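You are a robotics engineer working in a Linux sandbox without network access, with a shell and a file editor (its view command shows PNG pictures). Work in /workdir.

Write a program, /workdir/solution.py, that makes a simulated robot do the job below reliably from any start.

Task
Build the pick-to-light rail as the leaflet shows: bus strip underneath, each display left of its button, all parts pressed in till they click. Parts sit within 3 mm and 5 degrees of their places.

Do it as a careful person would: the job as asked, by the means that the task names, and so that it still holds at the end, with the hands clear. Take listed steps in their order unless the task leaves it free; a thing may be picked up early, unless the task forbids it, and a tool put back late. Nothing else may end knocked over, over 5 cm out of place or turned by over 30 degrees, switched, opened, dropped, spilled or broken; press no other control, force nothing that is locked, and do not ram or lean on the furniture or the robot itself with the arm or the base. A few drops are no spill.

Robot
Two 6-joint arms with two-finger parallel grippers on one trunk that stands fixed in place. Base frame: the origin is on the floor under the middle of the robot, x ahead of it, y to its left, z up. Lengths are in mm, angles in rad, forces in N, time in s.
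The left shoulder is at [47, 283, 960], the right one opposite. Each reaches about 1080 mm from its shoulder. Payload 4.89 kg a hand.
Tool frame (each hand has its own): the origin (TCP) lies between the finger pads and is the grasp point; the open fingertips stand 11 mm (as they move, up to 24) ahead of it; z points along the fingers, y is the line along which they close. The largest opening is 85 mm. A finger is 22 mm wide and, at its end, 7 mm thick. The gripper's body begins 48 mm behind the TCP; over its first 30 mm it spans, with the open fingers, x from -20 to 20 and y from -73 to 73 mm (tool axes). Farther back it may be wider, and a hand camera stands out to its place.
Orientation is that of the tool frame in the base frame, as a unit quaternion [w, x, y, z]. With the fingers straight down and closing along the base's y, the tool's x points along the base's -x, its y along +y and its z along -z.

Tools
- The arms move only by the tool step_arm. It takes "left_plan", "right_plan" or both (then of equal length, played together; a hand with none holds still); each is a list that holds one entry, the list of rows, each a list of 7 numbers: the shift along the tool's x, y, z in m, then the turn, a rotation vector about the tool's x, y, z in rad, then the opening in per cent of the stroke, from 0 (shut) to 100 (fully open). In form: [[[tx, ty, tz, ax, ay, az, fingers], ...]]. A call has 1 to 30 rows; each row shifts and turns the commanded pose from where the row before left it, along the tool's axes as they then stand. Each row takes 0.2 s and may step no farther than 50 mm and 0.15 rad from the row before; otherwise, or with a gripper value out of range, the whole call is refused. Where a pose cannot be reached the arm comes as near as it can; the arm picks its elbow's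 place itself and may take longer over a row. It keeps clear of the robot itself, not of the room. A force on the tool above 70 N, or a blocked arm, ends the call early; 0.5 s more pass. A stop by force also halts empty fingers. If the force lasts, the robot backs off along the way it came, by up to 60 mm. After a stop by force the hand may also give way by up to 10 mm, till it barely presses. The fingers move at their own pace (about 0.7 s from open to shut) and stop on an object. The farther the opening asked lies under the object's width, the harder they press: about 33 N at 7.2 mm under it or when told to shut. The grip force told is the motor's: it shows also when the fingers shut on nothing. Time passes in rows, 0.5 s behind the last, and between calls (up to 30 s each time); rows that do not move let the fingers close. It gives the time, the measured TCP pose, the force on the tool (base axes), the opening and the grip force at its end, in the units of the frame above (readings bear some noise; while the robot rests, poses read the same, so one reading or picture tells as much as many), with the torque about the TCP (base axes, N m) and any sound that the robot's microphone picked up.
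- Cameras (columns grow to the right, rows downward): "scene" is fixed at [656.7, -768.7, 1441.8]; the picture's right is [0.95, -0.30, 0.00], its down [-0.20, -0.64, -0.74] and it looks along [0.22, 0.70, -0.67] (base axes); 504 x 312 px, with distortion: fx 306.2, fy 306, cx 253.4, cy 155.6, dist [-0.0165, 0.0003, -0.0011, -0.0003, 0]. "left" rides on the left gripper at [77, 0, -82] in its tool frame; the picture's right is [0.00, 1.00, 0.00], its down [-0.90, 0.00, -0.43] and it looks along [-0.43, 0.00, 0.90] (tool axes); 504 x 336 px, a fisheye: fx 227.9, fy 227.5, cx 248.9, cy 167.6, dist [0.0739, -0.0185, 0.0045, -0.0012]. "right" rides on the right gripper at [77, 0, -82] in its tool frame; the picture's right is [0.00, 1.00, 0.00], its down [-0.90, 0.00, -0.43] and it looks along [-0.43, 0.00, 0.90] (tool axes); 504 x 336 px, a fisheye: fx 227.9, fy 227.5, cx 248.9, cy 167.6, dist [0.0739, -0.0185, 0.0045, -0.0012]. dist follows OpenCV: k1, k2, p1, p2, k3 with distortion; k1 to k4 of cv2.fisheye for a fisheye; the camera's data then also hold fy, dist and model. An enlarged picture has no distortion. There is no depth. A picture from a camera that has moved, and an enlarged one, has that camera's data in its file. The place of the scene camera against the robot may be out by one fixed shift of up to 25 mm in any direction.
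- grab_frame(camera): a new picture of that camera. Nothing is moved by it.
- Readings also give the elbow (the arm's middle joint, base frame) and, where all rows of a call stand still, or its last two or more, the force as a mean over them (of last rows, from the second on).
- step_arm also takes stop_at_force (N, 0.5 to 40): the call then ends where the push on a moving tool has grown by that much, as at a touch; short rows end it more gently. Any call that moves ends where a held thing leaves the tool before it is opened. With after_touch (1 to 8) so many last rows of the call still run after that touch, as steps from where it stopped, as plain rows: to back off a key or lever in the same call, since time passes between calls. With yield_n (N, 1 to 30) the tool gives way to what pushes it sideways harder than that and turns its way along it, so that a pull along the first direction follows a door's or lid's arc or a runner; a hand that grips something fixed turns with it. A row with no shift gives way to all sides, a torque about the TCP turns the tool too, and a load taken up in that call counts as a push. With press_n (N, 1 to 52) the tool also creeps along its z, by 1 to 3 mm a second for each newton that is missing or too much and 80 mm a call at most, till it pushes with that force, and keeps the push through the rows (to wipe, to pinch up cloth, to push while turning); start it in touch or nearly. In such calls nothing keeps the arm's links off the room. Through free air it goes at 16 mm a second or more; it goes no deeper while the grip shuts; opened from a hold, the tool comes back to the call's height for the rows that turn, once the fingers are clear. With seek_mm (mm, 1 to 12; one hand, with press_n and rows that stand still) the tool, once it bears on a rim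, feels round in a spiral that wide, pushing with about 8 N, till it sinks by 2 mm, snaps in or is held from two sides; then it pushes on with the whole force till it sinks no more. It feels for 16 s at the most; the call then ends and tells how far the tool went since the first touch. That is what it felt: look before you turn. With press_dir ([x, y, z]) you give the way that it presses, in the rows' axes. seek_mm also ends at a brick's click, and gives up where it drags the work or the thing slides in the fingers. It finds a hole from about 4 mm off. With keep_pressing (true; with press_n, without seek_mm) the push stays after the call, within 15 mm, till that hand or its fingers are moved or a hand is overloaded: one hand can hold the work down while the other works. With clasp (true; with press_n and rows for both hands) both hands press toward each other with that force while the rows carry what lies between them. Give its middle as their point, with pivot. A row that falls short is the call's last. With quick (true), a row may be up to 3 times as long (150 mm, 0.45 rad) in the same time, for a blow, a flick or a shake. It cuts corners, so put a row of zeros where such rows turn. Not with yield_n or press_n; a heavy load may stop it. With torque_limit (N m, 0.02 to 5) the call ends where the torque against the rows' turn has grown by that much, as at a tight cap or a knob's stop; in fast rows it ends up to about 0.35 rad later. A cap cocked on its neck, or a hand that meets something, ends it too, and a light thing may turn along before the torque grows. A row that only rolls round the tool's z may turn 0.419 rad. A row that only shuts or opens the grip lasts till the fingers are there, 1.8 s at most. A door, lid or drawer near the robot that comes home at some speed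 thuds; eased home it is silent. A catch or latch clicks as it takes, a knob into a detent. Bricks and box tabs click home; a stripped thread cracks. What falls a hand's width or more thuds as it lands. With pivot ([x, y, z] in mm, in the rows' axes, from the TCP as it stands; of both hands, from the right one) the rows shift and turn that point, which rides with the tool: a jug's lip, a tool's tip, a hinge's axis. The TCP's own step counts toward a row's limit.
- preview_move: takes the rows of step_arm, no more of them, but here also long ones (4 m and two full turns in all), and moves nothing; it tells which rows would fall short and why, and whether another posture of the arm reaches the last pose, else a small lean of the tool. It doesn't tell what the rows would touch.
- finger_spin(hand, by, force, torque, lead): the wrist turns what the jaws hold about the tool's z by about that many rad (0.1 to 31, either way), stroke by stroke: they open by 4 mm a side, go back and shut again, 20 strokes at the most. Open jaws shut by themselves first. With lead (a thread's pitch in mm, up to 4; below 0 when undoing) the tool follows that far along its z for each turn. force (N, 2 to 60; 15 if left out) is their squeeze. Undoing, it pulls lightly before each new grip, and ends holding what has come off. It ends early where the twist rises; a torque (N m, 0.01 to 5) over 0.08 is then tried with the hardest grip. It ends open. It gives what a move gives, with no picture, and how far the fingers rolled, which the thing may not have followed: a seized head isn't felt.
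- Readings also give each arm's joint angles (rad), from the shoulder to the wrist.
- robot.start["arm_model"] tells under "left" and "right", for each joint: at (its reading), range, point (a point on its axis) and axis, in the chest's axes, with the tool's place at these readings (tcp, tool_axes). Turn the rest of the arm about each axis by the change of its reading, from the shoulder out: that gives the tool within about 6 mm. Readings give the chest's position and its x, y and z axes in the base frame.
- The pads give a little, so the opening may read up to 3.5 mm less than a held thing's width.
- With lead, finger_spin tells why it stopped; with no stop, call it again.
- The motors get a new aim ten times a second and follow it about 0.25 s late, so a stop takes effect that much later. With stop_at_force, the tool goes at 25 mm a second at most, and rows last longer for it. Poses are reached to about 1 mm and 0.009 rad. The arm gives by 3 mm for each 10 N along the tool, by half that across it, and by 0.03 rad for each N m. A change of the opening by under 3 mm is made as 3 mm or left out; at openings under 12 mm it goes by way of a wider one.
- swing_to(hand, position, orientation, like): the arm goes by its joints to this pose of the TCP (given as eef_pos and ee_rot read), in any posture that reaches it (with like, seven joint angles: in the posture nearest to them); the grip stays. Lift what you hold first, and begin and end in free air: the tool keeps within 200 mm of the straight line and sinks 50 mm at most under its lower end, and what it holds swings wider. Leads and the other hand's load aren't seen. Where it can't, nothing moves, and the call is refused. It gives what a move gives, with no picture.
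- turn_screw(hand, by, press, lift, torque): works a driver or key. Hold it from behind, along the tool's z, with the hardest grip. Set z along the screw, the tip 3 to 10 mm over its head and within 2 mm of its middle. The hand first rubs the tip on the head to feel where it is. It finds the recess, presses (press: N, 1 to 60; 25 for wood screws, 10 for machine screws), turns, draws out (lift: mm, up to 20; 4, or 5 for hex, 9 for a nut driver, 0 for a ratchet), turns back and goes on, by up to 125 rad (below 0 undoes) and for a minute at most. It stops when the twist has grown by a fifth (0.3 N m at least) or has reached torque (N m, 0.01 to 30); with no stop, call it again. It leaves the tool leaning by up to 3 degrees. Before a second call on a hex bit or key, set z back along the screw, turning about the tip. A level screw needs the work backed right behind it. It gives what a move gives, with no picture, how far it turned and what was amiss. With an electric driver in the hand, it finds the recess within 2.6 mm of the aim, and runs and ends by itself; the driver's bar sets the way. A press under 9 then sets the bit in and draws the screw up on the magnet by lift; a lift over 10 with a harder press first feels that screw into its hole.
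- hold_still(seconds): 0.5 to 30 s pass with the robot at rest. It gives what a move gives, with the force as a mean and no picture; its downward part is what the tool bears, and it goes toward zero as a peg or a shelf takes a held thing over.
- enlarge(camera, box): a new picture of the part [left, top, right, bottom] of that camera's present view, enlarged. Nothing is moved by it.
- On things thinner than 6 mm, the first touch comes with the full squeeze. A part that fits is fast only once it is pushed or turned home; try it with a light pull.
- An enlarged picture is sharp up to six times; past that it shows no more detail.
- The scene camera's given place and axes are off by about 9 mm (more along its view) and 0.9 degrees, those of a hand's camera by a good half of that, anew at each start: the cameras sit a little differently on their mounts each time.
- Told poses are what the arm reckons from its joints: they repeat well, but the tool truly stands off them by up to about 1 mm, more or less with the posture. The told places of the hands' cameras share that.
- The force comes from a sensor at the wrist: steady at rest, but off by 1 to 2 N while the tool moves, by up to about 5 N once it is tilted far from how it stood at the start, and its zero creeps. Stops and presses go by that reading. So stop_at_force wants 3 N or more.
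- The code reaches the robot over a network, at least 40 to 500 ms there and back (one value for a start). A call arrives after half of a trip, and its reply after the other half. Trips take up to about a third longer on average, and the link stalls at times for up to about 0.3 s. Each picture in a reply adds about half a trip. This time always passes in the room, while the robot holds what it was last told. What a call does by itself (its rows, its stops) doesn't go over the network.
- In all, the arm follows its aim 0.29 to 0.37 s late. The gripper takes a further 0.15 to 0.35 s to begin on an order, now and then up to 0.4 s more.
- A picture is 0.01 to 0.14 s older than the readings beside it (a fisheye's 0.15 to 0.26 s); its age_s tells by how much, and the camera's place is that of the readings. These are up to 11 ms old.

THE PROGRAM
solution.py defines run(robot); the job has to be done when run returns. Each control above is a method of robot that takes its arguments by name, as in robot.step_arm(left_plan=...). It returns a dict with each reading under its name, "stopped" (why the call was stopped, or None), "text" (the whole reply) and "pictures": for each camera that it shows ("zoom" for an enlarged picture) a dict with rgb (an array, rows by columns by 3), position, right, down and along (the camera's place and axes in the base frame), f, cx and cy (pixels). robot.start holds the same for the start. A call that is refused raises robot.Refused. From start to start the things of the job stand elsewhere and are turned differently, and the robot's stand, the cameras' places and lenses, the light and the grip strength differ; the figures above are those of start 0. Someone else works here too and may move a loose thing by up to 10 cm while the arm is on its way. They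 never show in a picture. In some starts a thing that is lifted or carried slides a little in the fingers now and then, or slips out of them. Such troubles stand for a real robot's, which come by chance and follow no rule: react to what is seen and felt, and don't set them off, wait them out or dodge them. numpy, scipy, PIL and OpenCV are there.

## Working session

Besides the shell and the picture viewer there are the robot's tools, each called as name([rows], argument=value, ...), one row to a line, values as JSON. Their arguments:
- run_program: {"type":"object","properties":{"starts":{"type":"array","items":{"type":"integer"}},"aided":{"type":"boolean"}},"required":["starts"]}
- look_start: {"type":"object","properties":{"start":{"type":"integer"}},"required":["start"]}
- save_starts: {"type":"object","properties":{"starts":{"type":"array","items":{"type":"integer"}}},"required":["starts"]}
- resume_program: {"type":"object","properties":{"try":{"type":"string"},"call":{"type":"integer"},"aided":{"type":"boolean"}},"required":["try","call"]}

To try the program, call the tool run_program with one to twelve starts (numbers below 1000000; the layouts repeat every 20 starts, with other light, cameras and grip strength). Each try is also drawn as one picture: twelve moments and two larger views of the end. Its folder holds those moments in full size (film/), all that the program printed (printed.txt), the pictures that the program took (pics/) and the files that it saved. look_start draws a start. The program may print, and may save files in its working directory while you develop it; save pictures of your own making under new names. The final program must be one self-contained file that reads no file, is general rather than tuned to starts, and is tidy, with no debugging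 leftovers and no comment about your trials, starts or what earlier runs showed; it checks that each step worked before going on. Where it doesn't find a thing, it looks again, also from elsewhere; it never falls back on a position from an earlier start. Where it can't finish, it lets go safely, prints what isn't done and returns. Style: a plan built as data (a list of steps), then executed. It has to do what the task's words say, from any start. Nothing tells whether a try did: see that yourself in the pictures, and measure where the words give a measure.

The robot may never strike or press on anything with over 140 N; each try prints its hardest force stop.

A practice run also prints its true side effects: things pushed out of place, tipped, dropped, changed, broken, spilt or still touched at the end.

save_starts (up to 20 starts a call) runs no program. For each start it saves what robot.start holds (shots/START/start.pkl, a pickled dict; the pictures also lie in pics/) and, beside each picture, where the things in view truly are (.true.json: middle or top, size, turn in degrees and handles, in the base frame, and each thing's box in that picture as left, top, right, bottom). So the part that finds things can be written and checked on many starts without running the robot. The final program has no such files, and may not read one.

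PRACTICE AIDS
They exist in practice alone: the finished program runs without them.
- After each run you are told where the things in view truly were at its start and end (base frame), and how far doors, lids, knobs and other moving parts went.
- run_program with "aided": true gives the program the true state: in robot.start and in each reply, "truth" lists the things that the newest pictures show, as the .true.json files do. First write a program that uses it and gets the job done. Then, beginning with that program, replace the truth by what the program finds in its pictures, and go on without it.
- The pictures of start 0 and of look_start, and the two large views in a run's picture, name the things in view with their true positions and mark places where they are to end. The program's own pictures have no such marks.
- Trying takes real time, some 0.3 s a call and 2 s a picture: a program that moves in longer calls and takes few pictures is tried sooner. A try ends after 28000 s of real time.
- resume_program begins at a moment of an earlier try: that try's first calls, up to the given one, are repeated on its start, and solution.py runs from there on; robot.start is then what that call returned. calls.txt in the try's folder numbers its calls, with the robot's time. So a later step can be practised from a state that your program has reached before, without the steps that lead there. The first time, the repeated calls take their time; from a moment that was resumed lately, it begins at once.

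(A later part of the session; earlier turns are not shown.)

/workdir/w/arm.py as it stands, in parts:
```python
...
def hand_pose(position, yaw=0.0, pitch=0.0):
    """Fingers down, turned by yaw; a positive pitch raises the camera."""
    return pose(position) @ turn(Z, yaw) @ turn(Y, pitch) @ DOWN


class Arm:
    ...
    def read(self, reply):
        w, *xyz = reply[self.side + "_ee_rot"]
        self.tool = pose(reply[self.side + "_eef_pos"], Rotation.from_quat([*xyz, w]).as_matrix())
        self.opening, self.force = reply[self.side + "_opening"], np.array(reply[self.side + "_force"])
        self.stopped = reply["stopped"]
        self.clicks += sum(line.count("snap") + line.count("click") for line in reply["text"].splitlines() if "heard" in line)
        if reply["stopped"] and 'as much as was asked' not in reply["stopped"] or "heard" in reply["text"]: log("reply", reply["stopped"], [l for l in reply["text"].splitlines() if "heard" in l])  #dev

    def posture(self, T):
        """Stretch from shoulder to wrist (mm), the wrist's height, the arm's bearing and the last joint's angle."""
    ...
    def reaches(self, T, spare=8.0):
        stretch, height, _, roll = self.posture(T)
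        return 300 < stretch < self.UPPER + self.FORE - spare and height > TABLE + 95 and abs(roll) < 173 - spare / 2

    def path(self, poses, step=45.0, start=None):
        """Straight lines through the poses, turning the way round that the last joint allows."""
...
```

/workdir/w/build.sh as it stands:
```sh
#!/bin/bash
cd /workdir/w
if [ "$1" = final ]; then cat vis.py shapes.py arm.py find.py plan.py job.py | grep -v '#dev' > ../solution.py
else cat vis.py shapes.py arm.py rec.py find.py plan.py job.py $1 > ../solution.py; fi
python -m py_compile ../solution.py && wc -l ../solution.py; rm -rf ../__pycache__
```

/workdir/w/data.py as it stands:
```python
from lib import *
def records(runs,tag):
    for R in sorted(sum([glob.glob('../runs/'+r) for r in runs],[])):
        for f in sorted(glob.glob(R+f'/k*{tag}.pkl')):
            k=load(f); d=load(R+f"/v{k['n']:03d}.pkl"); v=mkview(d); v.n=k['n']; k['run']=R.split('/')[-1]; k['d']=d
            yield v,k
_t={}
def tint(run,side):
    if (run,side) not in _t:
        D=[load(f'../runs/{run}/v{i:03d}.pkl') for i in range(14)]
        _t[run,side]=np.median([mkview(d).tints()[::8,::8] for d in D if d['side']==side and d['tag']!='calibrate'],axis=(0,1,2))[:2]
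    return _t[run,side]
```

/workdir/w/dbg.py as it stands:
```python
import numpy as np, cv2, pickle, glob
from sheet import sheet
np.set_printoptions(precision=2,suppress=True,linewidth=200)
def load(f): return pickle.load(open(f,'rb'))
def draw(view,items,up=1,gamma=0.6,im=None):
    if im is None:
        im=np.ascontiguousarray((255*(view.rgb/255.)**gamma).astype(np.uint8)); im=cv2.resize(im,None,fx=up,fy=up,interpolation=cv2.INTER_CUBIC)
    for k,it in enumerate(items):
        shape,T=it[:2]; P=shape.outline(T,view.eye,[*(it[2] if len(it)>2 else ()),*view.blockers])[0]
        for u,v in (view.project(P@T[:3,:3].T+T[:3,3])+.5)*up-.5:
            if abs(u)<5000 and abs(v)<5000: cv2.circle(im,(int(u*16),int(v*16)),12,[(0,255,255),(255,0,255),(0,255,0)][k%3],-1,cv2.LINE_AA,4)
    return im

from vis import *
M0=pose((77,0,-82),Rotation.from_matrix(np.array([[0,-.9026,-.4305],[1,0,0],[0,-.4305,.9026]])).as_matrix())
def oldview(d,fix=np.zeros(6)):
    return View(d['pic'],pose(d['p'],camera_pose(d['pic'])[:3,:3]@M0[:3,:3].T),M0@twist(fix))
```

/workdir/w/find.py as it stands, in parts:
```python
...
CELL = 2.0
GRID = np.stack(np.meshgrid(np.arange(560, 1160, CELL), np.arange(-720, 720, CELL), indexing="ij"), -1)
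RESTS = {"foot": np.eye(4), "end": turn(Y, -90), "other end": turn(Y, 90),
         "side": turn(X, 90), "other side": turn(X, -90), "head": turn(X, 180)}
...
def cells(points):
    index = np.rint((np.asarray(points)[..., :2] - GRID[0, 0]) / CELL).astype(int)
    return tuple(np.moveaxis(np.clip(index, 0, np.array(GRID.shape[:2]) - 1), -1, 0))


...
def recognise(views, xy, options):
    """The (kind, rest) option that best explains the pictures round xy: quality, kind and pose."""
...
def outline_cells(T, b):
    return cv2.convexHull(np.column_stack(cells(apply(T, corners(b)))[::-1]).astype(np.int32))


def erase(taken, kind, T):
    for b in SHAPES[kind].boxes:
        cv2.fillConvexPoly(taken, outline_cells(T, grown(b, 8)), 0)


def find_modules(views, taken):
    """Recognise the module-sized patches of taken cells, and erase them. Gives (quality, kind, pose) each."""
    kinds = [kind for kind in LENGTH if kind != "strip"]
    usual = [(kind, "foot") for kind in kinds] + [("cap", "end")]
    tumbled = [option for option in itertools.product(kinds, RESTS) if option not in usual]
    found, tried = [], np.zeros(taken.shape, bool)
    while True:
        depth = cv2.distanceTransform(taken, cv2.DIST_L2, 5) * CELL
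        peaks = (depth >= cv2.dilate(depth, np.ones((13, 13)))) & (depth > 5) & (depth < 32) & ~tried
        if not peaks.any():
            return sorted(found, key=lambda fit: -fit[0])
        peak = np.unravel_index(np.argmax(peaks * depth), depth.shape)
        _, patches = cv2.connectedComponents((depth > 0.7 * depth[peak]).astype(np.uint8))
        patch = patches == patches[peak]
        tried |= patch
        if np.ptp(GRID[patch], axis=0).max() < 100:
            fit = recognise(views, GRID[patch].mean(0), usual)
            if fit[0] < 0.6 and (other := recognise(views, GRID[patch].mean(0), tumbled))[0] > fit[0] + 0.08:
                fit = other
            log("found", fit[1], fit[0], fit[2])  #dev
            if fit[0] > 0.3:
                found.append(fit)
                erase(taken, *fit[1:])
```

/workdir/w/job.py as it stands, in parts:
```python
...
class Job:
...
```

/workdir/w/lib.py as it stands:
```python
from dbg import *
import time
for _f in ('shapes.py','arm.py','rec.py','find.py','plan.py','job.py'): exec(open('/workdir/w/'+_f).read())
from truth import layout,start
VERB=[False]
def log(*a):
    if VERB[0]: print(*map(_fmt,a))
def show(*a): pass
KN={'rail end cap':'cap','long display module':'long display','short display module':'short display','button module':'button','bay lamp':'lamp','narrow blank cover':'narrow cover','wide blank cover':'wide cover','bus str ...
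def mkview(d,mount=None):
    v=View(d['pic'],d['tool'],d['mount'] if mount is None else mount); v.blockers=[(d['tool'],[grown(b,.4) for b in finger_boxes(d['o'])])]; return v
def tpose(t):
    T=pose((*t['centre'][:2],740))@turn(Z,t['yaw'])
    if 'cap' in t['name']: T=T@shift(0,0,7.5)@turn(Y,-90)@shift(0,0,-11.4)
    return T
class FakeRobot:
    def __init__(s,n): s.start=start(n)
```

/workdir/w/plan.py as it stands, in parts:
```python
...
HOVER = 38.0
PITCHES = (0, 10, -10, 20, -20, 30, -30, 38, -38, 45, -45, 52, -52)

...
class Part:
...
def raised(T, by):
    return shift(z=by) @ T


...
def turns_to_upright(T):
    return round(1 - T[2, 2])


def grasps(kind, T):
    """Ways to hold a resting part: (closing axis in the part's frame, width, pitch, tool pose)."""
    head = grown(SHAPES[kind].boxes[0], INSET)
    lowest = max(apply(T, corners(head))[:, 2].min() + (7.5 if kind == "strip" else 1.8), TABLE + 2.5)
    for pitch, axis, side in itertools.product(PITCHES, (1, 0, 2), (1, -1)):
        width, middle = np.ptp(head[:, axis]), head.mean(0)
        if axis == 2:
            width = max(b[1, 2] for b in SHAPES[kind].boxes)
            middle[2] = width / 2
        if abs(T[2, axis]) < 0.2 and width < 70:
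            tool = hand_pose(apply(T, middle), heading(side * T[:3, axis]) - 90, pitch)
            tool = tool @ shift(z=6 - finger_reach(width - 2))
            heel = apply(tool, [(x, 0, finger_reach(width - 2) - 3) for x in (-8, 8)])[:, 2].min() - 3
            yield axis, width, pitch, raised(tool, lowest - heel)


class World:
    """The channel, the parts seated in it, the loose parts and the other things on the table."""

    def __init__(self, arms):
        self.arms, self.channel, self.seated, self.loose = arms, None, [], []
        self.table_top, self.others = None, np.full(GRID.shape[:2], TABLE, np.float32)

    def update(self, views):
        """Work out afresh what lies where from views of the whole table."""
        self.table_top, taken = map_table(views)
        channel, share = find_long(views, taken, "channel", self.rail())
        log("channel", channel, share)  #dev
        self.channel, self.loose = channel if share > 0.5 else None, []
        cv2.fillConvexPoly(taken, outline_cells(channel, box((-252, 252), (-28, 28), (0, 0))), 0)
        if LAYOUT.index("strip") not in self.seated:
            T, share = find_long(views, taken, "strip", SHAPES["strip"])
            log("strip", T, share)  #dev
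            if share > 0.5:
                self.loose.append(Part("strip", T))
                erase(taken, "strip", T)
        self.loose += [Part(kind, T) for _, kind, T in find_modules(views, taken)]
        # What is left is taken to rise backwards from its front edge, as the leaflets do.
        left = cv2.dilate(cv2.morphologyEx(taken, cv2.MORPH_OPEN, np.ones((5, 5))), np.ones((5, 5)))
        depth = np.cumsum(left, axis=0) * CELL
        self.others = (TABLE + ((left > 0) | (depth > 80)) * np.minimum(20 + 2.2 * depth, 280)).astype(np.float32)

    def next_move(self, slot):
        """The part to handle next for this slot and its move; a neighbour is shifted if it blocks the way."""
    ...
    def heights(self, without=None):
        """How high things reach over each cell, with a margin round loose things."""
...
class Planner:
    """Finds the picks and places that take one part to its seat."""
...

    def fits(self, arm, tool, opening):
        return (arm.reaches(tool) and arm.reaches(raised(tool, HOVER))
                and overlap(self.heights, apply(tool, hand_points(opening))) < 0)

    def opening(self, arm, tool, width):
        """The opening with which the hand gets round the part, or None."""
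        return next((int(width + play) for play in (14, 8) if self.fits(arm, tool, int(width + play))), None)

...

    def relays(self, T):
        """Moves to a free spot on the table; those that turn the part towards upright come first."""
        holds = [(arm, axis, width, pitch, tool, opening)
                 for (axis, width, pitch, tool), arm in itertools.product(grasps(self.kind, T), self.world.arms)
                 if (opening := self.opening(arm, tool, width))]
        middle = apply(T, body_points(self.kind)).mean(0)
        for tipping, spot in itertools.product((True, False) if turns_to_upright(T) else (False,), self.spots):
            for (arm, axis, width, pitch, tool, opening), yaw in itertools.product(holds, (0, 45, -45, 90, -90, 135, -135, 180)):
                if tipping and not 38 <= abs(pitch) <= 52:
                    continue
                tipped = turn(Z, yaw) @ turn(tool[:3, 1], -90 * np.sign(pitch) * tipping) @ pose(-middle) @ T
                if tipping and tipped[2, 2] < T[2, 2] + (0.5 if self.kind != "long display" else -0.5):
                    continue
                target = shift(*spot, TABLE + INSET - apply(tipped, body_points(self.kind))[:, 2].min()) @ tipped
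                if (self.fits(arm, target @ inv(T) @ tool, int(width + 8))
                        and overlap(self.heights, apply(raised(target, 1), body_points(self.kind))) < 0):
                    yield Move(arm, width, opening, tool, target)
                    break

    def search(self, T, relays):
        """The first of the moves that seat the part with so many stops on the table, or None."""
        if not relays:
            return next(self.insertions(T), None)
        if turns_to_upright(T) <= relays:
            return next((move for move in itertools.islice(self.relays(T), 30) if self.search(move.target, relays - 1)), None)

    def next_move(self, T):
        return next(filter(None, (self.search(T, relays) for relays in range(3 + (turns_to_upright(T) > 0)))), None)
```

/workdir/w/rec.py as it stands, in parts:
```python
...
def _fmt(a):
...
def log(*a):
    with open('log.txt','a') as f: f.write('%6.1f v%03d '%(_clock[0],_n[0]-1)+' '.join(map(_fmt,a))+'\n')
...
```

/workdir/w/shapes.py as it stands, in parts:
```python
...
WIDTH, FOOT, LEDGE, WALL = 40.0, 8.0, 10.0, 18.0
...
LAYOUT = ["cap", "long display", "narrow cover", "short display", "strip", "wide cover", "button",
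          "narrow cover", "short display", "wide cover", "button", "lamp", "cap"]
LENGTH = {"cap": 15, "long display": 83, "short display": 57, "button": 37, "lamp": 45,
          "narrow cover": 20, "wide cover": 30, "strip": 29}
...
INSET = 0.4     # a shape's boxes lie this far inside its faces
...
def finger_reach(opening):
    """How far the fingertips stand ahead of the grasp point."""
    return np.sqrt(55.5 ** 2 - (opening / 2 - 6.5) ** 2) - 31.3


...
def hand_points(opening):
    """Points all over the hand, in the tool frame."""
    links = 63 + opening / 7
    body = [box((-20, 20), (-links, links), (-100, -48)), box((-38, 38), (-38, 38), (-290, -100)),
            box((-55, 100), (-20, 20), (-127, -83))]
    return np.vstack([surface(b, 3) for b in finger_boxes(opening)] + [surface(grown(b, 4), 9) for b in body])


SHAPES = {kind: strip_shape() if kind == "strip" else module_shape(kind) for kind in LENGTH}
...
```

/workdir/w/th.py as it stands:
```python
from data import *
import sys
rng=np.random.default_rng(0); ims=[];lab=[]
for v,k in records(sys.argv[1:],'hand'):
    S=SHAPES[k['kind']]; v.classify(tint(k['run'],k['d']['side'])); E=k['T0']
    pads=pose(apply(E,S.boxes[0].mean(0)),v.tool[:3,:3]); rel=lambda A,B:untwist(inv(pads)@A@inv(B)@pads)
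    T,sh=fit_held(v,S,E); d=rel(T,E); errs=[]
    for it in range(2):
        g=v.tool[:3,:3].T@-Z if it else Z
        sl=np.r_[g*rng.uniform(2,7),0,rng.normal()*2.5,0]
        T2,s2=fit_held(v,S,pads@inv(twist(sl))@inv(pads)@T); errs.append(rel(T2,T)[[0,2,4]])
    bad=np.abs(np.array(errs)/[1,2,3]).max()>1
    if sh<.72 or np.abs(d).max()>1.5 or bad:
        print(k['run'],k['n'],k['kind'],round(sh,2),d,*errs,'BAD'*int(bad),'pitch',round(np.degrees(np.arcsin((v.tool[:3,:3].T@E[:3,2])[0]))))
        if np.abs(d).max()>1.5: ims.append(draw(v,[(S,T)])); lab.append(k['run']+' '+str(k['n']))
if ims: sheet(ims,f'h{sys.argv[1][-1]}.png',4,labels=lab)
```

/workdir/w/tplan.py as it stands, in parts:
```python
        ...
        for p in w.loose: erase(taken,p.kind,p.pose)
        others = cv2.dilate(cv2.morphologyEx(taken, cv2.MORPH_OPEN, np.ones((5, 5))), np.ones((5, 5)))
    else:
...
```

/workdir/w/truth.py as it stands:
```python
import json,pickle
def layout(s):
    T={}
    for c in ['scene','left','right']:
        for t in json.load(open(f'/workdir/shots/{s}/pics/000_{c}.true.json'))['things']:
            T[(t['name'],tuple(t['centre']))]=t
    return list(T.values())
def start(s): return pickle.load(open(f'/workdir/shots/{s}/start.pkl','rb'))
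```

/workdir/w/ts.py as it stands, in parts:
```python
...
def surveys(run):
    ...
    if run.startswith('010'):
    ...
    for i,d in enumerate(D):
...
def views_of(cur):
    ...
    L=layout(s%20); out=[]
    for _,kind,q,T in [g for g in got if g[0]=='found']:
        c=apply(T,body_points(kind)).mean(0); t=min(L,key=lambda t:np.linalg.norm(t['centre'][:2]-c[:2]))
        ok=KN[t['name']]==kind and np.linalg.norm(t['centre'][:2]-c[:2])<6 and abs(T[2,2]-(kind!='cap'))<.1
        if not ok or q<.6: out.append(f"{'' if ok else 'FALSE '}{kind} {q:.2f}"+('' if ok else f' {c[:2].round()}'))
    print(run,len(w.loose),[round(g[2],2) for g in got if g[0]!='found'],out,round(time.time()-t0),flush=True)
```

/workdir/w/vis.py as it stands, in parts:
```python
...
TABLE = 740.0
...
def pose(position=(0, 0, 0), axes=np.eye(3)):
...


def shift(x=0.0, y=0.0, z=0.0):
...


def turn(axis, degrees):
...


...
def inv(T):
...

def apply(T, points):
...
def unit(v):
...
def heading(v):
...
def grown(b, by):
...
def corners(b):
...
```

View /workdir/w/a.png

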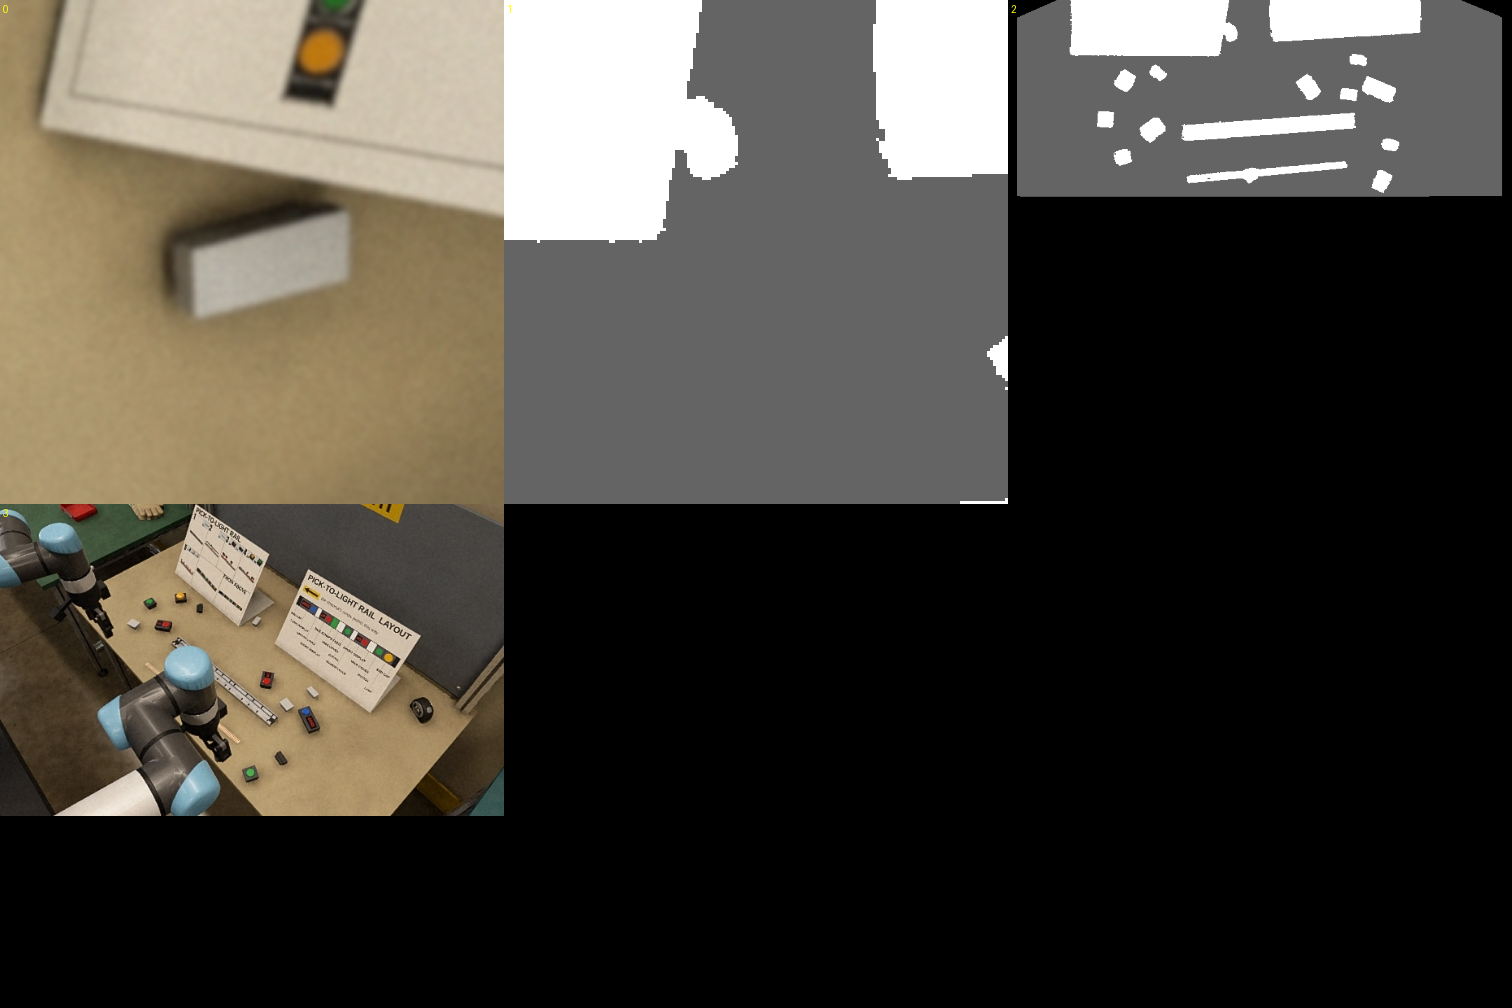

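```bash
cd /workdir/w && python - <<'E'
s=open('find.py').read()
a=s.index('def find_modules')
s=s[:a]+'''def patches_of(taken):
    """The middles of the module-sized patches of taken cells, also of those that touch something big."""
    big = cv2.dilate(cv2.morphologyEx(taken, cv2.MORPH_OPEN, np.ones((41, 41))), np.ones((7, 7)))
    depth = cv2.distanceTransform(taken & ~big, cv2.DIST_L2, 5) * CELL
    peaks = (depth >= cv2.dilate(depth, np.ones((13, 13)))) & (depth > 5)
    for peak in sorted(zip(*np.nonzero(peaks)), key=lambda cell: -depth[cell]):
        _, labels = cv2.connectedComponents((depth > 0.7 * depth[peak]).astype(np.uint8))
        patch = GRID[labels == labels[peak]]
        yield patch.mean(0) if np.ptp(patch, axis=0).max() < 70 else GRID[peak]


def find_modules(views, taken, wanted):
    """Recognise the wanted modules among the taken cells, and erase them. Gives (kind, pose) each."""
    usual = [(kind, "foot") for kind in LENGTH if kind in wanted] + [("cap", "end")] * ("cap" in wanted)
    tumbled = [(kind, rest) for kind in LENGTH for rest in RESTS if kind in wanted and (kind, rest) not in usual]
    fits, tried, rest = [], [], taken.copy()
    while (xy := next((p for p in patches_of(rest) if all(np.linalg.norm(p - q) > 14 for q in tried)), None)) is not None:
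        tried.append(xy)
        fit = recognise(views, xy, usual)
        if fit[0] < 0.55 and (other := recognise(views, xy, tumbled))[0] > fit[0] + 0.08:
            fit = other
        log("found", fit[1], fit[0], fit[2])  #dev
        if fit[0] > 0.27:
            fits.append(fit)
            erase(rest, *fit[1:])
    found = []
    for _, kind, T in sorted(fits, key=lambda fit: -fit[0]):
        if [k for k, _ in found].count(kind) < wanted.count(kind):
            found.append((kind, T))
            erase(taken, kind, T)
    return found
'''
open('find.py','w').write(s)

s=open('plan.py').read()
s=s.replace('''        self.loose += [Part(kind, T) for _, kind, T in find_modules(views, taken)]
        # What is left is taken to rise backwards from its front edge, as the leaflets do.
        left = cv2.dilate(cv2.morphologyEx(taken, cv2.MORPH_OPEN, np.ones((5, 5))), np.ones((5, 5)))
        depth = np.cumsum(left, axis=0) * CELL
        self.others = (TABLE + ((left > 0) | (depth > 80)) * np.minimum(20 + 2.2 * depth, 280)).astype(np.float32)
''','''        wanted = [kind for slot, kind in enumerate(LAYOUT) if slot not in self.seated and kind != "strip"]
        self.loose += [Part(kind, T) for kind, T in find_modules(views, taken, wanted)]
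        self.others = heights_of_others(taken)
''')
s=s.replace('''class World:''','''def heights_of_others(taken):
    """What is not part of the kit is taken to rise backwards from its front edge, as the leaflets do."""
    solid = cv2.dilate(cv2.morphologyEx(taken, cv2.MORPH_OPEN, np.ones((5, 5))), np.ones((3, 3)))
    depth = np.cumsum(solid, axis=0) * CELL
    return (TABLE + ((solid > 0) | (depth > 80)) * np.clip(2 * depth + 4, 25, 280)).astype(np.float32)


class World:''')
s=s.replace('''def grasps(kind, T):
    """Ways to hold a resting part: (closing axis in the part's frame, width, pitch, tool pose)."""''','''def grasps(kind, T, offsets=(0,)):
    """Ways to hold a resting part: (closing axis in the part's frame, width, pitch, tool pose)."""''')
s=s.replace('for pitch, axis, side in itertools.product(PITCHES, (1, 0, 2), (1, -1)):','for offset, pitch, axis, side in itertools.product(offsets, PITCHES, (1, 0, 2), (1, -1)):')
s=s.replace('''            tool = hand_pose(apply(T, middle), heading(side * T[:3, axis]) - 90, pitch)
''','''            along = np.cross(side * T[:3, axis], Z)
            off_centre = offset * (np.ptp(apply(T, corners(head)) @ along) / 2 + 2)
            tool = hand_pose(apply(T, middle) + off_centre * unit(along), heading(along), pitch)
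''')
s=s.replace('''itertools.product(grasps(self.kind, T), self.world.arms)
''','''itertools.product(grasps(self.kind, T, (0, 0.5, -0.5, 1, -1)), self.world.arms)
''')
open('plan.py','w').write(s)
s=open('tplan.py').read()
s=s.replace("others = cv2.dilate(cv2.morphologyEx(taken, cv2.MORPH_OPEN, np.ones((5, 5))), np.ones((5, 5)))","others = taken")
import re
s=re.sub(r"    depth=np.cumsum.*\n","    w.others=heights_of_others(others)\n",s)
open('tplan.py','w').write(s)
E
./build.sh; python ts.py 010_start{5,3,9} > o1.txt & python tplan.py 5 0 1 2 3; wait; cat o1.txt
```

```text
1282 ../solution.py
5 strip:L0 long :R10 short:L0 short:R0 lamp:L30 butto:R0 butto:L20 cap:L0>R45>L-0 cap:R45>R0 wide :R0 wide :L10 narro:FAIL[1064.   81.] narro:R-10 3.7
0 strip:L0 long :R20 short:L0 short:R0 lamp:L0>R0 butto:R38>R0 butto:R0 cap:L0>L-38>L0 cap:R-38>R0 wide :R-10 wide :L30 narro:L20 narro:L10 3.9
1 strip:L0 long :R10 short:R0 short:R0 lamp:L0>R0 butto:R0 butto:L30 cap:L0>R45>L-0 cap:R45>R-0 wide :L0 wide :R0 narro:L0 narro:R0 3.8
2 strip:L0 long :L20 short:L0 short:L0 lamp:L30 butto:R0 butto:L20 cap:L-38>L-0 cap:R20>R45>R0 wide :R0 wide :L10 narro:L0 narro:R0 3.7
3 strip:L0 long :L0 short:L0 short:R-10 lamp:R0 butto:L0 butto:L0 cap:L10>R45>L-0 cap:L0>R45>L0 wide :L-10 wide :L0 narro:L0 narro:L0 4.0
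010_start5 13 [0.94, np.float64(0.88)] ['short display 0.56', 'lamp 0.53', 'button 0.47', 'narrow cover 0.54'] 35
010_start3 13 [0.9, np.float64(0.86)] ['FALSE wide cover 0.36 [1087.  582.]', 'FALSE wide cover 0.39 [1095.  467.]', 'FALSE wide cover 0.34 [1097.  395.]', 'FALSE wide cover 0.38 [1096.  304.]', 'FALSE wide cover 0.45 [1089.  510.]', 'FALSE wide cover 0.45 [1097.  254.]', 'button 0.48', 'lamp 0.45', 'FALSE wide cover 0.41 [1097.  369.]', 'FALSE wide cover 0.34 [1100.  613.]', 'FALSE wide cover 0.30 [1104.  530.]', 'FALSE wide cover 0.32 [1107.  593.]', 'FALSE wide cover 0.33 [1116.  248.]', 'FALSE wide cover 0.29 [1111.  290.]', 'cap 0.60', 'FALSE wide cover 0.24 [1118.  409.]', 'FALSE wide cover 0.24 [1115.  319.]', 'FALSE wide cover 0.27 [1110.  430.]', 'FALSE wide cover 0.26 [1111.  467.]', 'FALSE cap 0.04 [ 740. -517.]', 'FALSE wide cover 0.23 [1118.  380.]', 'FALSE wide cover 0.26 [1118.  402.]', 'FALSE wide cover 0.23 [1121.  388.]', 'FALSE long display 0.02 [ 752. -529.]', 'FALSE cap 0.07 [ 757. -516.]', 'FALSE long display 0.05 [ 783. -529.]', 'FALSE long display 0.06 [ 784. -529.]', 'FALSE wide cover 0.52 [1092.  622.]', 'FALSE wide cover 0.46 [1094.  362.]', 'FALSE wide cover 0.40 [1150.  567.]', 'FALSE wide cover 0.20 [1121.  435.]', 'FALSE wide cover 0.30 [1130.  236.]', 'FALSE wide cover 0.40 [1117.  510.]', 'FALSE wide cover 0.24 [1110.  449.]', 'FALSE long display 0.06 [ 787. -529.]', 'FALSE cap 0.05 [ 812. -516.]', 'FALSE cap 0.04 [ 824. -516.]', 'FALSE cap 0.04 [ 841. -516.]', 'FALSE wide cover 0.42 [1091.  414.]', 'FALSE wide cover 0.33 [1117.  626.]', 'FALSE long display 0.25 [1174. -392.]'] 203
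010_start9 13 [0.75, np.float64(0.79)] ['short display 0.49', 'lamp 0.54', 'wide cover 0.45', 'narrow cover 0.57', 'FALSE wide cover 0.15 [1164.   71.]'] 39
```

```bash
cd /workdir/w && python - <<'E'
s=open('find.py').read()
s=s.replace('np.ones((41, 41))), np.ones((7, 7)))','np.ones((13, 65))), np.ones((7, 7)))')
s=s.replace('''        yield patch.mean(0) if np.ptp(patch, axis=0).max() < 70 else GRID[peak]
''','''        if np.ptp(patch, axis=0).max() < 110:
            yield patch.mean(0) if np.ptp(patch, axis=0).max() < 70 else GRID[peak]


def standing_free(taken, kind, T):
    """The share of a ring round the thing that is not taken."""
    ring = np.zeros_like(taken)
    for margin, value in ((14, 1), (9, 0)):
        for b in SHAPES[kind].boxes:
            cv2.fillConvexPoly(ring, outline_cells(T, grown(b, margin)), value)
    return 1 - taken[ring > 0].mean()
''')
s=s.replace('if fit[0] > 0.27:','if fit[0] > 0.27 and standing_free(taken, *fit[1:]) > 0.5:')
s=s.replace('log("found", fit[1], fit[0], fit[2])','log("found", fit[1], fit[0], fit[2], standing_free(taken, *fit[1:]))')
open('find.py','w').write(s)
s=open('ts.py').read()
s=s.replace("for _,kind,q,T in","for _,kind,q,T,fr in").replace("if not ok or q<.6:","if not ok or q<.45 or fr<.9:").replace('{q:.2f}"','{q:.2f}/{fr:.2f}"')
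open('ts.py','w').write(s)
E
cat > t.py <<'E'
from ts import *
i,cur=next(surveys('010_start5')); V=views_of(cur); job=Job(FakeRobot(5)); w=job.world; w.update(V)
p=[p for p in w.loose if p.pose[0,3]>1040 and p.kind=='narrow cover'][0]; w.loose=[p]; print(p.pose[:3,3],heading(p.pose[:3,0]))
P=Planner(w,p,7); R=[]
for (axis,width,pitch,tool),arm in itertools.product(grasps(p.kind,p.pose,(0,.5,-.5,1,-1)),w.arms):
    if arm.reaches(tool,-12):
        pts=apply(tool,hand_points(int(width+8))); d=P.heights[cells(pts)]-pts[:,2]; j=d.argmax()
        R.append((d[j].round(1),arm.side,axis,pitch,tool[:3,3].round(),arm.reaches(tool),arm.reaches(raised(tool,HOVER)),round(arm.posture(tool)[0]),round(arm.posture(tool)[3]),hand_points(int(width+8))[j].round(),pts[j].round()))
for r in sorted(R,key=lambda r:r[0])[:12]: print(*r)
print(w.others[cells(np.array([[x,130] for x in range(990,1060,6)]))]-740, w.others[cells(np.array([[1040,y] for y in range(90,130,2)]))]-740)
E
python ts.py 010_start{3,5,9} > o1.txt & python t.py; wait; cat o1.txt
```

```text
[1063.84   80.54  740.  ] 106.29665096670436
-8.7 left 0 52 [1029.   70.  772.] False True 812 157 [-11. -21.  24.] [1034.   94.  749.]
-3.5 left 0 45 [1030.   71.  773.] False False 816 155 [ 17. -47. -14.] [1019.  116.  796.]
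-3.5 left 0 -45 [1030.   71.  773.] False False 816 -25 [-17.  47. -14.] [1019.  116.  796.]
1.2 left 0 -52 [1029.   70.  772.] False True 812 -23 [104. -24. -79.] [915.  12. 739.]
3.9 left 0 38 [1032.   71.  774.] False False 824 153 [ 17. -47. -14.] [1023.  118.  796.]
3.9 left 0 -38 [1032.   71.  774.] False False 824 -27 [-17.  47. -14.] [1023.  118.  796.]
9.7 left 0 52 [1040.   73.  772.] False False 820 157 [ 17. -47. -14.] [1026.  118.  794.]
9.7 left 0 -52 [1040.   73.  772.] False False 820 -23 [-17.  44. -14.] [1026.  116.  794.]
16.5 left 0 45 [1041.   74.  773.] False False 824 155 [ 17. -47. -14.] [1030.  120.  796.]
16.5 left 0 -45 [1041.   74.  773.] False False 824 -25 [-17.  44. -14.] [1030.  117.  796.]
51.9 left 0 52 [1050.   77.  772.] False False 829 158 [  8. -28.  17.] [1060.  108.  768.]
51.9 left 0 -52 [1050.   77.  772.] False False 829 -22 [-8. 28. 17.] [1060.  108.  768.]
[  0.   0.  25.  28.  40.  52.  64.  76.  88. 100. 112. 124.] [ 0.  0.  0.  0.  0.  0.  0.  0. 25. 40. 64. 80. 84. 92. 92. 92. 92. 92. 92. 92.]
010_start3 13 [0.9, np.float64(0.86)] ['lamp 0.45/1.00', 'FALSE cap 0.04/0.86 [ 740. -517.]', 'FALSE long display 0.25/1.00 [1174. -392.]'] 35
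010_start5 13 [0.94, np.float64(0.88)] ['narrow cover 0.54/0.76'] 34
010_start9 13 [0.75, np.float64(0.79)] ['wide cover 0.45/0.96', 'FALSE wide cover 0.15/0.41 [1164.   71.]', 'FALSE wide cover 0.51/0.41 [1021.  450.]'] 42
```

```bash
cd /workdir/w && sed -i 's/45, -45, 52, -52)/45, -45, 52, -52, 59, 66)/' plan.py && python t.py | head -6; python tplan.py 5; ./build.sh
```

```text
[1063.84   80.54  740.  ] 106.29665096670436
-8.7 left 0 52 [1029.   70.  772.] False True 812 157 [-11. -21.  24.] [1034.   94.  749.]
-3.5 left 0 45 [1030.   71.  773.] False False 816 155 [ 17. -47. -14.] [1019.  116.  796.]
-3.5 left 0 -45 [1030.   71.  773.] False False 816 -25 [-17.  47. -14.] [1019.  116.  796.]
1.2 left 0 -52 [1029.   70.  772.] False True 812 -23 [104. -24. -79.] [915.  12. 739.]
3.9 left 0 38 [1032.   71.  774.] False False 824 153 [ 17. -47. -14.] [1023.  118.  796.]
5 strip:L0 long :R10 short:L0 short:R0 lamp:L30 butto:R0 butto:L20 cap:L0>R45>L-0 cap:R45>R0 wide :R0 wide :L10 narro:FAIL[1064.   81.] narro:R-10 3.6
1292 ../solution.py
```

```bash
cd /workdir/w && sed -i 's/if arm.reaches(tool,-12):/if pitch>50 and arm.side=="left" and axis==0:/; s/round(arm.posture(tool)\[0\]),/round(arm.posture(tool)[0]),round(arm.posture(tool)[1]),round(arm.posture(raised(tool,HOVER))[0]),/' t.py && python t.py | head -14; cat lib0.py | head -70; python -c "
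from truth import *
import numpy as np
s=start(5); print(s['arm_model']['left'], s['chest position'])"
```

```text
[1063.84   80.54  740.  ] 106.29665096670436
-8.7 left 0 52 [1029.   70.  772.] False True 812 849 808 157 [-11. -21.  24.] [1034.   94.  749.]
-8.7 left 0 59 [1028.   70.  771.] False True 814 815 808 160 [-11. -21.  24.] [1036.   94.  749.]
-6.9 left 0 66 [1027.   70.  769.] False False 821 780 814 164 [-59. -24. -79.] [928.  66. 747.]
3.5 left 0 59 [1038.   73.  771.] False False 822 815 816 160 [ 17. -47. -14.] [1022.  117.  792.]
6.0 left 0 66 [1037.   73.  769.] False False 829 779 822 164 [-17. -47. -14.] [1005.  112.  759.]
9.7 left 0 52 [1040.   73.  772.] False False 820 848 816 157 [ 17. -47. -14.] [1026.  118.  794.]
47.6 left 0 66 [1048.   76.  769.] False False 837 779 830 164 [  3. -28.  17.] [1056.  107.  764.]
49.5 left 0 59 [1049.   76.  771.] False False 830 814 824 160 [  5. -28.  17.] [1057.  108.  767.]
51.9 left 0 52 [1050.   77.  772.] False False 829 848 824 158 [  8. -28.  17.] [1060.  108.  768.]
95.0 left 0 66 [1058.   79.  769.] False False 845 779 838 164 [ -5. -28.  17.] [1063.  109.  757.]
111.2 left 0 59 [1059.   79.  771.] False False 838 814 833 161 [  8. -28.  17.] [1069.  111.  769.]
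111.9 left 0 52 [1061.   80.  772.] False False 837 848 833 158 [  8. -28.  17.] [1070.  111.  768.]
[  0.   0.  25.  28.  40.  52.  64.  76.  88. 100. 112. 124.] [ 0.  0.  0.  0.  0.  0.  0.  0. 25. 40. 64. 80. 84. 92. 92. 92. 92. 92. 92. 92.]
import numpy as np, cv2, pickle
from PIL import Image
from scipy.spatial.transform import Rotation as Rot
def quat_R(q): return Rot.from_quat([q[1],q[2],q[3],q[0]]).as_matrix()
R0=np.diag([-1.,1.,-1.])
def down(yaw=0,pitch=0):
    return Rot.from_euler('z',yaw,degrees=True).as_matrix()@R0@Rot.from_euler('y',pitch,degrees=True).as_matrix()
class Arm:
    def __init__(s,robot,side):
        s.robot=robot; s.side=side; s.grip=100.; s.take(robot.start)
    def take(s,r):
        s.r=r
        if s.side+'_eef_pos' in r:
            s.p=np.array(r[s.side+'_eef_pos']); s.R=quat_R(r[s.side+'_ee_rot']); s.f=np.array(r[s.side+'_force']); s.open=r[s.side+'_opening']
    def rows(s,way,step=45,turn=0.14):
        p,R=s.p,s.R; out=[]
        for (q,Q) in way:
            q=np.array(q,float); Q=R if Q is None else Q
            rv=Rot.from_matrix(R.T@Q).as_rotvec()
            n=int(max(1,np.ceil(np.linalg.norm(q-p)/step),np.ceil(np.linalg.norm(rv)/turn)))
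            d=(q-p)/n; dR=Rot.from_rotvec(rv/n).as_matrix()
            for i in range(n):
                out.append([*map(float,R.T@d/1000),*map(float,rv/n),s.grip]); R=R@dR
            p=q
        return out
    def play(s,rows,**kw):
        for i in range(0,len(rows),30):
            r=s.robot.step_arm(**{s.side+'_plan':[rows[i:i+30]]},**kw); s.take(r)
        return r
    def go(s,p,R=None,step=45,**kw):
        return s.play(s.rows([(p,R)],step),**kw)
    def set(s,mm):
        s.grip=float(np.clip(mm/85*100,0,100)); return s.play([[0,0,0,0,0,0,s.grip]])
def project(pic,P):
    P=np.atleast_2d(P)-pic['position']; x,y,z=P@pic['right'],P@pic['down'],P@pic['along']
    if pic.get('model')=='fisheye':
        r=np.hypot(x,y)+1e-9; t=np.arctan2(r,z); k=pic['dist']
        td=t*(1+k[0]*t**2+k[1]*t**4+k[2]*t**6+k[3]*t**8)
        return np.c_[pic['cx']+pic['f']*td*x/r,pic['cy']+pic['fy']*td*y/r]
    return np.c_[pic['cx']+pic['f']*x/z,pic['cy']+pic['f']*y/z]
CAMP=np.array([77.,0,-82]); CAMA=np.array([-0.4305,0,0.9026])
def campic(arm):
    pic=dict(arm.robot.start['pictures'][arm.side])
    pic.update(position=arm.p+arm.R@CAMP,right=arm.R[:,1],along=arm.R@CAMA,down=arm.R@np.array([-0.9026,0,-0.4305]))
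    return pic
def zoom(arm,P,k,name):
    u,v=project(campic(arm),np.array(P,float))[0]
    w,h=252/k,168/k
    r=arm.robot.enlarge(camera=arm.side,box=[int(round(u-w)),int(round(v-h)),int(round(u+w)),int(round(v+h))])
    p=r['pictures']['zoom']
    pickle.dump(dict(pic=p,p=arm.p,R=arm.R,truth=r.get('truth'),text=r['text']),open(name+'.pkl','wb'))
    Image.fromarray(p['rgb']).save(name+'.png')
    return r
def things(t,name):
    if isinstance(t,dict): t=t['things']
    return [a for a in t if name in a['name']]
def short(r,side):
    return f"{r['clock']} p={r[side+'_eef_pos']} F={r[side+'_force']} T={r[side+'_ft_torque']} o={r[side+'_opening']} g={r[side+'_finger_force']} "+' | '.join(l for l in r['text'].split('\n') if not l.startswith(('chest','right','left','clock')))+f" STOP={r['stopped']}"
def ik(side,p,R):
    """joint angles (6) and the stretch shoulder..wrist"""
    s=1 if side=='left' else -1
    z=R[:,2]; w=np.asarray(p,float)-242*z-np.array([60,420*s,960.])
    rho=np.hypot(w[0],w[1])
    az=np.arctan2(w[1],w[0])+s*np.arcsin(min(1,134/rho))
    out=np.array([np.cos(az),np.sin(az),0]); n=np.array([-out[1],out[0],0])
    a5=np.cross(z,n); a5/=np.linalg.norm(a5)
    v=w-100*a5; u,h=v@out,v[2]; d=np.hypot(u,h)
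    roll=np.arctan2(-R[:,0]@np.cross(z,a5),-R[:,0]@a5)
    c=np.clip((d*d-425**2-392**2)/(2*425*392),-1,1); el=np.arccos(c)
    sh=np.arctan2(u,h)-np.arctan2(392*np.sin(el),425+392*np.cos(el))
{'at': [0.26896, 0.11572, 0.0, 1.62822, 1.74446, 1.57045, 0.26861], 'range': [[-2.96706, 2.96706], [-1.65806, 1.95477], [0.0, 0.0], [0.03491, 2.86234], [-1.15192, 4.76475], [-2.96706, 2.96706], [-3.05433, 3.05433]], 'point': [[60.0, 420.0, 0.0], [23.3, 287.0, 0.0], [23.3, 287.0, 0.0], [105.4, 400.2, 422.2], [477.7, 297.6, 354.6], [443.9, 175.1, 354.6], [540.4, 148.5, 254.7]], 'axis': [[0.0, 0.0, -1.0], [0.2658, 0.964, 0.0], [0.0, 0.0, 0.0], [0.2658, 0.964, 0.0], [-0.2658, -0.964, 0.0], [0.964, -0.2658, 0.0005], [-0.0004, 0.0004, 1.0]], 'slides': [False, False, False, False, False, False, False], 'tcp': [540.4, 148.5, 112.6], 'tool_axes': [[-1.0, 0.0004, -0.0004], [0.0004, 1.0, -0.0004], [0.0004, -0.0004, -1.0]]} [-0.1, 0.1, 959.8]
```

```bash
cd /workdir/w && python - <<'E'
s=open('plan.py').read()
a=s.index('def grasps('); b=s.index('def heights_of_others')
s=s[:a]+'''def grasps(kind, T, offset=0.0, lowest=None):
    """Ways to hold a resting part: (closing axis in the part's frame, width, pitch, tool pose).
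    The pads sit off its middle by the offset and reach down to `lowest`, or else to just above its foot."""
    head = grown(SHAPES[kind].boxes[0], INSET)
    lowest = lowest or max(apply(T, corners(head))[:, 2].min() + (7.5 if kind == "strip" else 1.8), TABLE + 2.5)
    for pitch, axis, side in itertools.product(PITCHES, (1, 0, 2), (1, -1)):
        width, middle = np.ptp(head[:, axis]), head.mean(0)
        if axis == 2:
            width = max(b[1, 2] for b in SHAPES[kind].boxes)
            middle[2] = width / 2
        if abs(T[2, axis]) < 0.2 and width < 70:
            along = unit(np.cross(side * T[:3, axis], Z))
            tool = hand_pose(apply(T, middle) + offset * along, heading(along), pitch) @ shift(z=6 - finger_reach(width - 2))
            heel = apply(tool, [(x, 0, finger_reach(width - 2) - 3) for x in (-8, 8)])[:, 2].min() - 3
            yield axis, width, pitch, raised(tool, lowest - heel)


def contact(kind, T, width, tool):
    """The area (square mm) with which a pad bears on the part's head."""
    pad = np.array([(x, 0, finger_reach(width) - z) for x in range(-10, 11) for z in range(1, 30) if abs(x) - z < 8])
    head, points = SHAPES[kind].boxes[0], apply(inv(T) @ tool, pad)
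    return np.all((points > head[0]) & (points < head[1]), axis=1).sum()


def awkward_grasps(kind, T):
    """Holds by an end, a corner or the rim, for a part that is hard to get at; the firmest first."""
    offsets, levels = np.arange(-36, 37, 3), (TABLE + 2.5, None, TABLE + WALL + 1)
    found = [(contact(kind, T, hold[1], hold[3]), hold) for offset, lowest in itertools.product(offsets, levels)
             for hold in grasps(kind, T, offset, lowest)]
    return [hold for area, hold in sorted(found, key=lambda entry: -entry[0]) if area > 25]


'''+s[b:]
s=s.replace('''    def fits(self, arm, tool, opening):
        return (arm.reaches(tool) and arm.reaches(raised(tool, HOVER))
''','''    def fits(self, arm, tool, opening, spare=8.0):
        return (arm.reaches(tool, spare) and arm.reaches(raised(tool, HOVER), spare)
''')
s=s.replace('''    def opening(self, arm, tool, width):''','''    def opening(self, arm, tool, width, spare=8.0):''').replace('if self.fits(arm, tool, int(width + play))), None)','if self.fits(arm, tool, int(width + play), spare)), None)')
a=s.index('    def relays(self, T):'); b=s.index('        middle = apply(T, body_points')
s=s[:a]+'''    def relays(self, T, awkward=False):
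        """Moves to a free spot on the table; those that turn the part towards upright come first."""
        options = itertools.product((awkward_grasps if awkward else grasps)(self.kind, T), self.world.arms)
        holds = list(itertools.islice(((arm, width, pitch, tool, opening) for (_, width, pitch, tool), arm in options
                                       if (opening := self.opening(arm, tool, width, 2.0 if awkward else 8.0))), 60))
'''+s[b:]
s=s.replace('for (arm, axis, width, pitch, tool, opening), yaw in','for (arm, width, pitch, tool, opening), yaw in')
s=s.replace('(True, False) if turns_to_upright(T) else (False,)','(True, False) if turns_to_upright(T) and not awkward else (False,)')
s=s.replace('''        return next(filter(None, (self.search(T, relays) for relays in range(3 + (turns_to_upright(T) > 0)))), None)''','''        move = next(filter(None, (self.search(T, relays) for relays in range(3 + (turns_to_upright(T) > 0)))), None)
        if move or next(self.relays(T), None):
            return move
        return next(self.relays(T, awkward=True), None)''')
open('plan.py','w').write(s)
E
cat >> t.py <<'E'
t0=time.time(); m=P.next_move(p.pose); print(time.time()-t0,_fmt(m.grasp),_fmt(m.target),m.arm.posture(m.grasp),m.opening,contact(p.kind,p.pose,m.width,m.grasp))
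E
python t.py | tail -1; python tplan.py 5; ./build.sh
```

```text
[1063.84   80.54  740.  ] 106.29665096670436
5 strip:L0 long :R10 short:L0 short:R0 lamp:L30 butto:R0 butto:L20 cap:L0>R-38>L0 cap:R45>R0 wide :R0 wide :L10 narro:FAIL[1064.   81.] narro:R-10 7.0
1309 ../solution.pyTraceback (most recent call last):
  File "/workdir/w/t.py", line 5, in <module>
    for (axis,width,pitch,tool),arm in itertools.product(grasps(p.kind,p.pose,(0,.5,-.5,1,-1)),w.arms):
                                       ~~~~~~~~~~~~~~~~~^^^^^^^^^^^^^^^^^^^^^^^^^^^^^^^^^^^^^^^^^^^^^^
  File "<string>", line 61, in grasps
ValueError: operands could not be broadcast together with shapes (5,) (3,) 
```

```bash
cd /workdir/w && cat > t.py <<'E'
from ts import *
i,cur=next(surveys('010_start5')); V=views_of(cur); job=Job(FakeRobot(5)); w=job.world
import os
if os.path.exists('w5.pkl'): w.table_top,w.channel,w.others,L=load('w5.pkl'); w.loose=[Part(*l) for l in L]
else: w.update(V); pickle.dump((w.table_top,w.channel,w.others,[(p.kind,p.pose) for p in w.loose]),open('w5.pkl','wb'))
p=[p for p in w.loose if p.pose[0,3]>1040 and p.kind=='narrow cover'][0]; w.loose=[p]
P=Planner(w,p,7); R=[]; arm=w.arms[0]
for offset,lowest in itertools.product(range(-30,31,2),(742.5,746,None)):
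  for axis,width,pitch,tool in grasps(p.kind,p.pose,offset,lowest):
    if arm.reaches(tool,-6):
        pts=apply(tool,hand_points(int(width+8))); d=P.heights[cells(pts)]-pts[:,2]; j=d.argmax(); c=contact(p.kind,p.pose,width,tool)
        if c>5 and d[j]<10: R.append((c,d[j].round(1),axis,pitch,offset,lowest,round(arm.posture(tool)[0],1),round(arm.posture(raised(tool,HOVER))[0]),hand_points(int(width+8))[j].round()))
for r in sorted(R,key=lambda r:r[6]-r[0]/15)[:22]: print(*r)
E
python t.py
```

```text
8 8.5 0 -52 -26 742.5 810.0 805 [104. -24. -79.]
8 -1.4 0 52 26 742.5 810.0 805 [-11. -21.  24.]
22 8.5 0 -52 -24 742.5 811.5 807 [104. -24. -79.]
22 -1.4 0 52 24 742.5 811.5 807 [-11. -21.  24.]
40 8.5 0 -52 -22 742.5 813.0 808 [104. -24. -79.]
40 -1.4 0 52 22 742.5 813.0 808 [-11. -21.  24.]
7 5.0 0 -52 -24 746 811.0 807 [104. -24. -79.]
7 -4.9 0 52 24 746 811.0 807 [-11. -21.  24.]
59 8.5 0 -52 -20 742.5 814.5 810 [104. -24. -79.]
59 -0.8 0 52 20 742.5 814.5 810 [ 14. -47. -14.]
78 8.5 0 -52 -18 742.5 816.0 811 [104. -24. -79.]
78 3.2 0 52 18 742.5 816.0 811 [ 14. -47. -14.]
97 8.5 0 -52 -16 742.5 817.5 813 [104. -24. -79.]
97 7.2 0 52 16 742.5 817.5 813 [ 14. -47. -14.]
18 5.0 0 -52 -22 746 812.5 808 [104. -24. -79.]
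18 -4.9 0 52 22 746 812.5 808 [-11. -21.  24.]
34 5.0 0 -52 -20 746 814.0 810 [104. -24. -79.]
34 -4.3 0 52 20 746 814.0 810 [ 14. -47. -14.]
54 5.0 0 -52 -18 746 815.5 811 [104. -24. -79.]
54 -0.3 0 52 18 746 815.5 811 [ 14. -47. -14.]
73 5.0 0 -52 -16 746 817.0 813 [104. -24. -79.]
73 3.7 0 52 16 746 817.0 813 [ 14. -47. -14.]
```

```bash
cd /workdir/w && python - <<'E'
s=open('t.py').read(); s=s[:s.index('for offset,lowest')]+'''
t0=time.time(); G=awkward_grasps(p.kind,p.pose); print(len(G),time.time()-t0)
for a,wd,pi,tool in G:
    if arm.reaches(tool,2): print(a,pi,arm.posture(tool),arm.reaches(raised(tool,HOVER),2),P.opening(arm,tool,wd,2))
print(next(P.relays(p.pose),None), len(P.spots))
m=P.next_move(p.pose); print(time.time()-t0,_fmt(m.grasp),_fmt(m.target),m.arm.posture(m.grasp),m.opening,contact(p.kind,p.pose,m.width,m.grasp))
'''
open('t.py','w').write(s)
E
python t.py
```

```text
1636 4.032500743865967
0 -52 (np.float64(813.7617629140432), np.float64(841.3197250011295), np.float64(-18.396638781616556), np.float64(-23.083584107467797)) True None
0 52 (np.float64(813.7617629140431), np.float64(841.3197250011294), np.float64(-18.39663878161655), np.float64(156.91641589253223)) True 28
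0 -45 (np.float64(814.9170263006511), np.float64(873.4180894967609), np.float64(-17.733932710158637), np.float64(-25.524424502861486)) True 34
0 45 (np.float64(814.9170263006512), np.float64(873.4180894967609), np.float64(-17.733932710158637), np.float64(154.47557549713855)) True 34
None 24Traceback (most recent call last):
  File "/workdir/w/t.py", line 13, in <module>
    m=P.next_move(p.pose); print(time.time()-t0,_fmt(m.grasp),_fmt(m.target),m.arm.posture(m.grasp),m.opening,contact(p.kind,p.pose,m.width,m.grasp))
                                                ^^^^
NameError: name '_fmt' is not defined
```

```bash
cd /workdir/w && sed -i 's/^m=P.next_move.*//' t.py && cat >> t.py <<'E'
import lib
for dx,dy,da in((0,0,0),(.2,.5,.7),(1,0,0),(1,1,0),(2,1,1),(-1,1,-2),(0,2,0)):
    T=shift(dx,dy,0)@p.pose@turn(Z,da); m=P.next_move(T); print(dx,dy,da,m and (lib._fmt(m.grasp),lib._fmt(m.target),m.arm.posture(m.grasp)[0].round(1),m.opening,contact(p.kind,T,m.width,m.grasp)))
E
python t.py | tail -7
```

```text
0 0 0 ('<1030.0 70.6 764.8|-163.7 52.0 -0.0>', '<656.0 -112.0 740.0|106.3 -0.0 -0.0>', np.float64(813.8), 28, np.int64(48))
0.2 0.5 0.7 None
1 0 0 ('<1031.0 70.6 764.8|-163.7 52.0 -0.0>', '<656.0 -112.0 740.0|106.3 -0.0 -0.0>', np.float64(814.7), 28, np.int64(48))
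1 1 0 ('<1031.0 71.6 764.8|-163.7 52.0 -0.0>', '<656.0 -112.0 740.0|106.3 -0.0 -0.0>', np.float64(814.2), 28, np.int64(48))
2 1 1 None
-1 1 -2 ('<1028.6 72.8 764.8|-165.7 52.0 0.0>', '<656.0 -112.0 740.0|104.3 -0.0 -0.0>', np.float64(808.3), 28, np.int64(48))
0 2 0 ('<1030.0 72.6 764.8|-163.7 52.0 -0.0>', '<656.0 -112.0 740.0|106.3 -0.0 -0.0>', np.float64(812.9), 28, np.int64(48))
```

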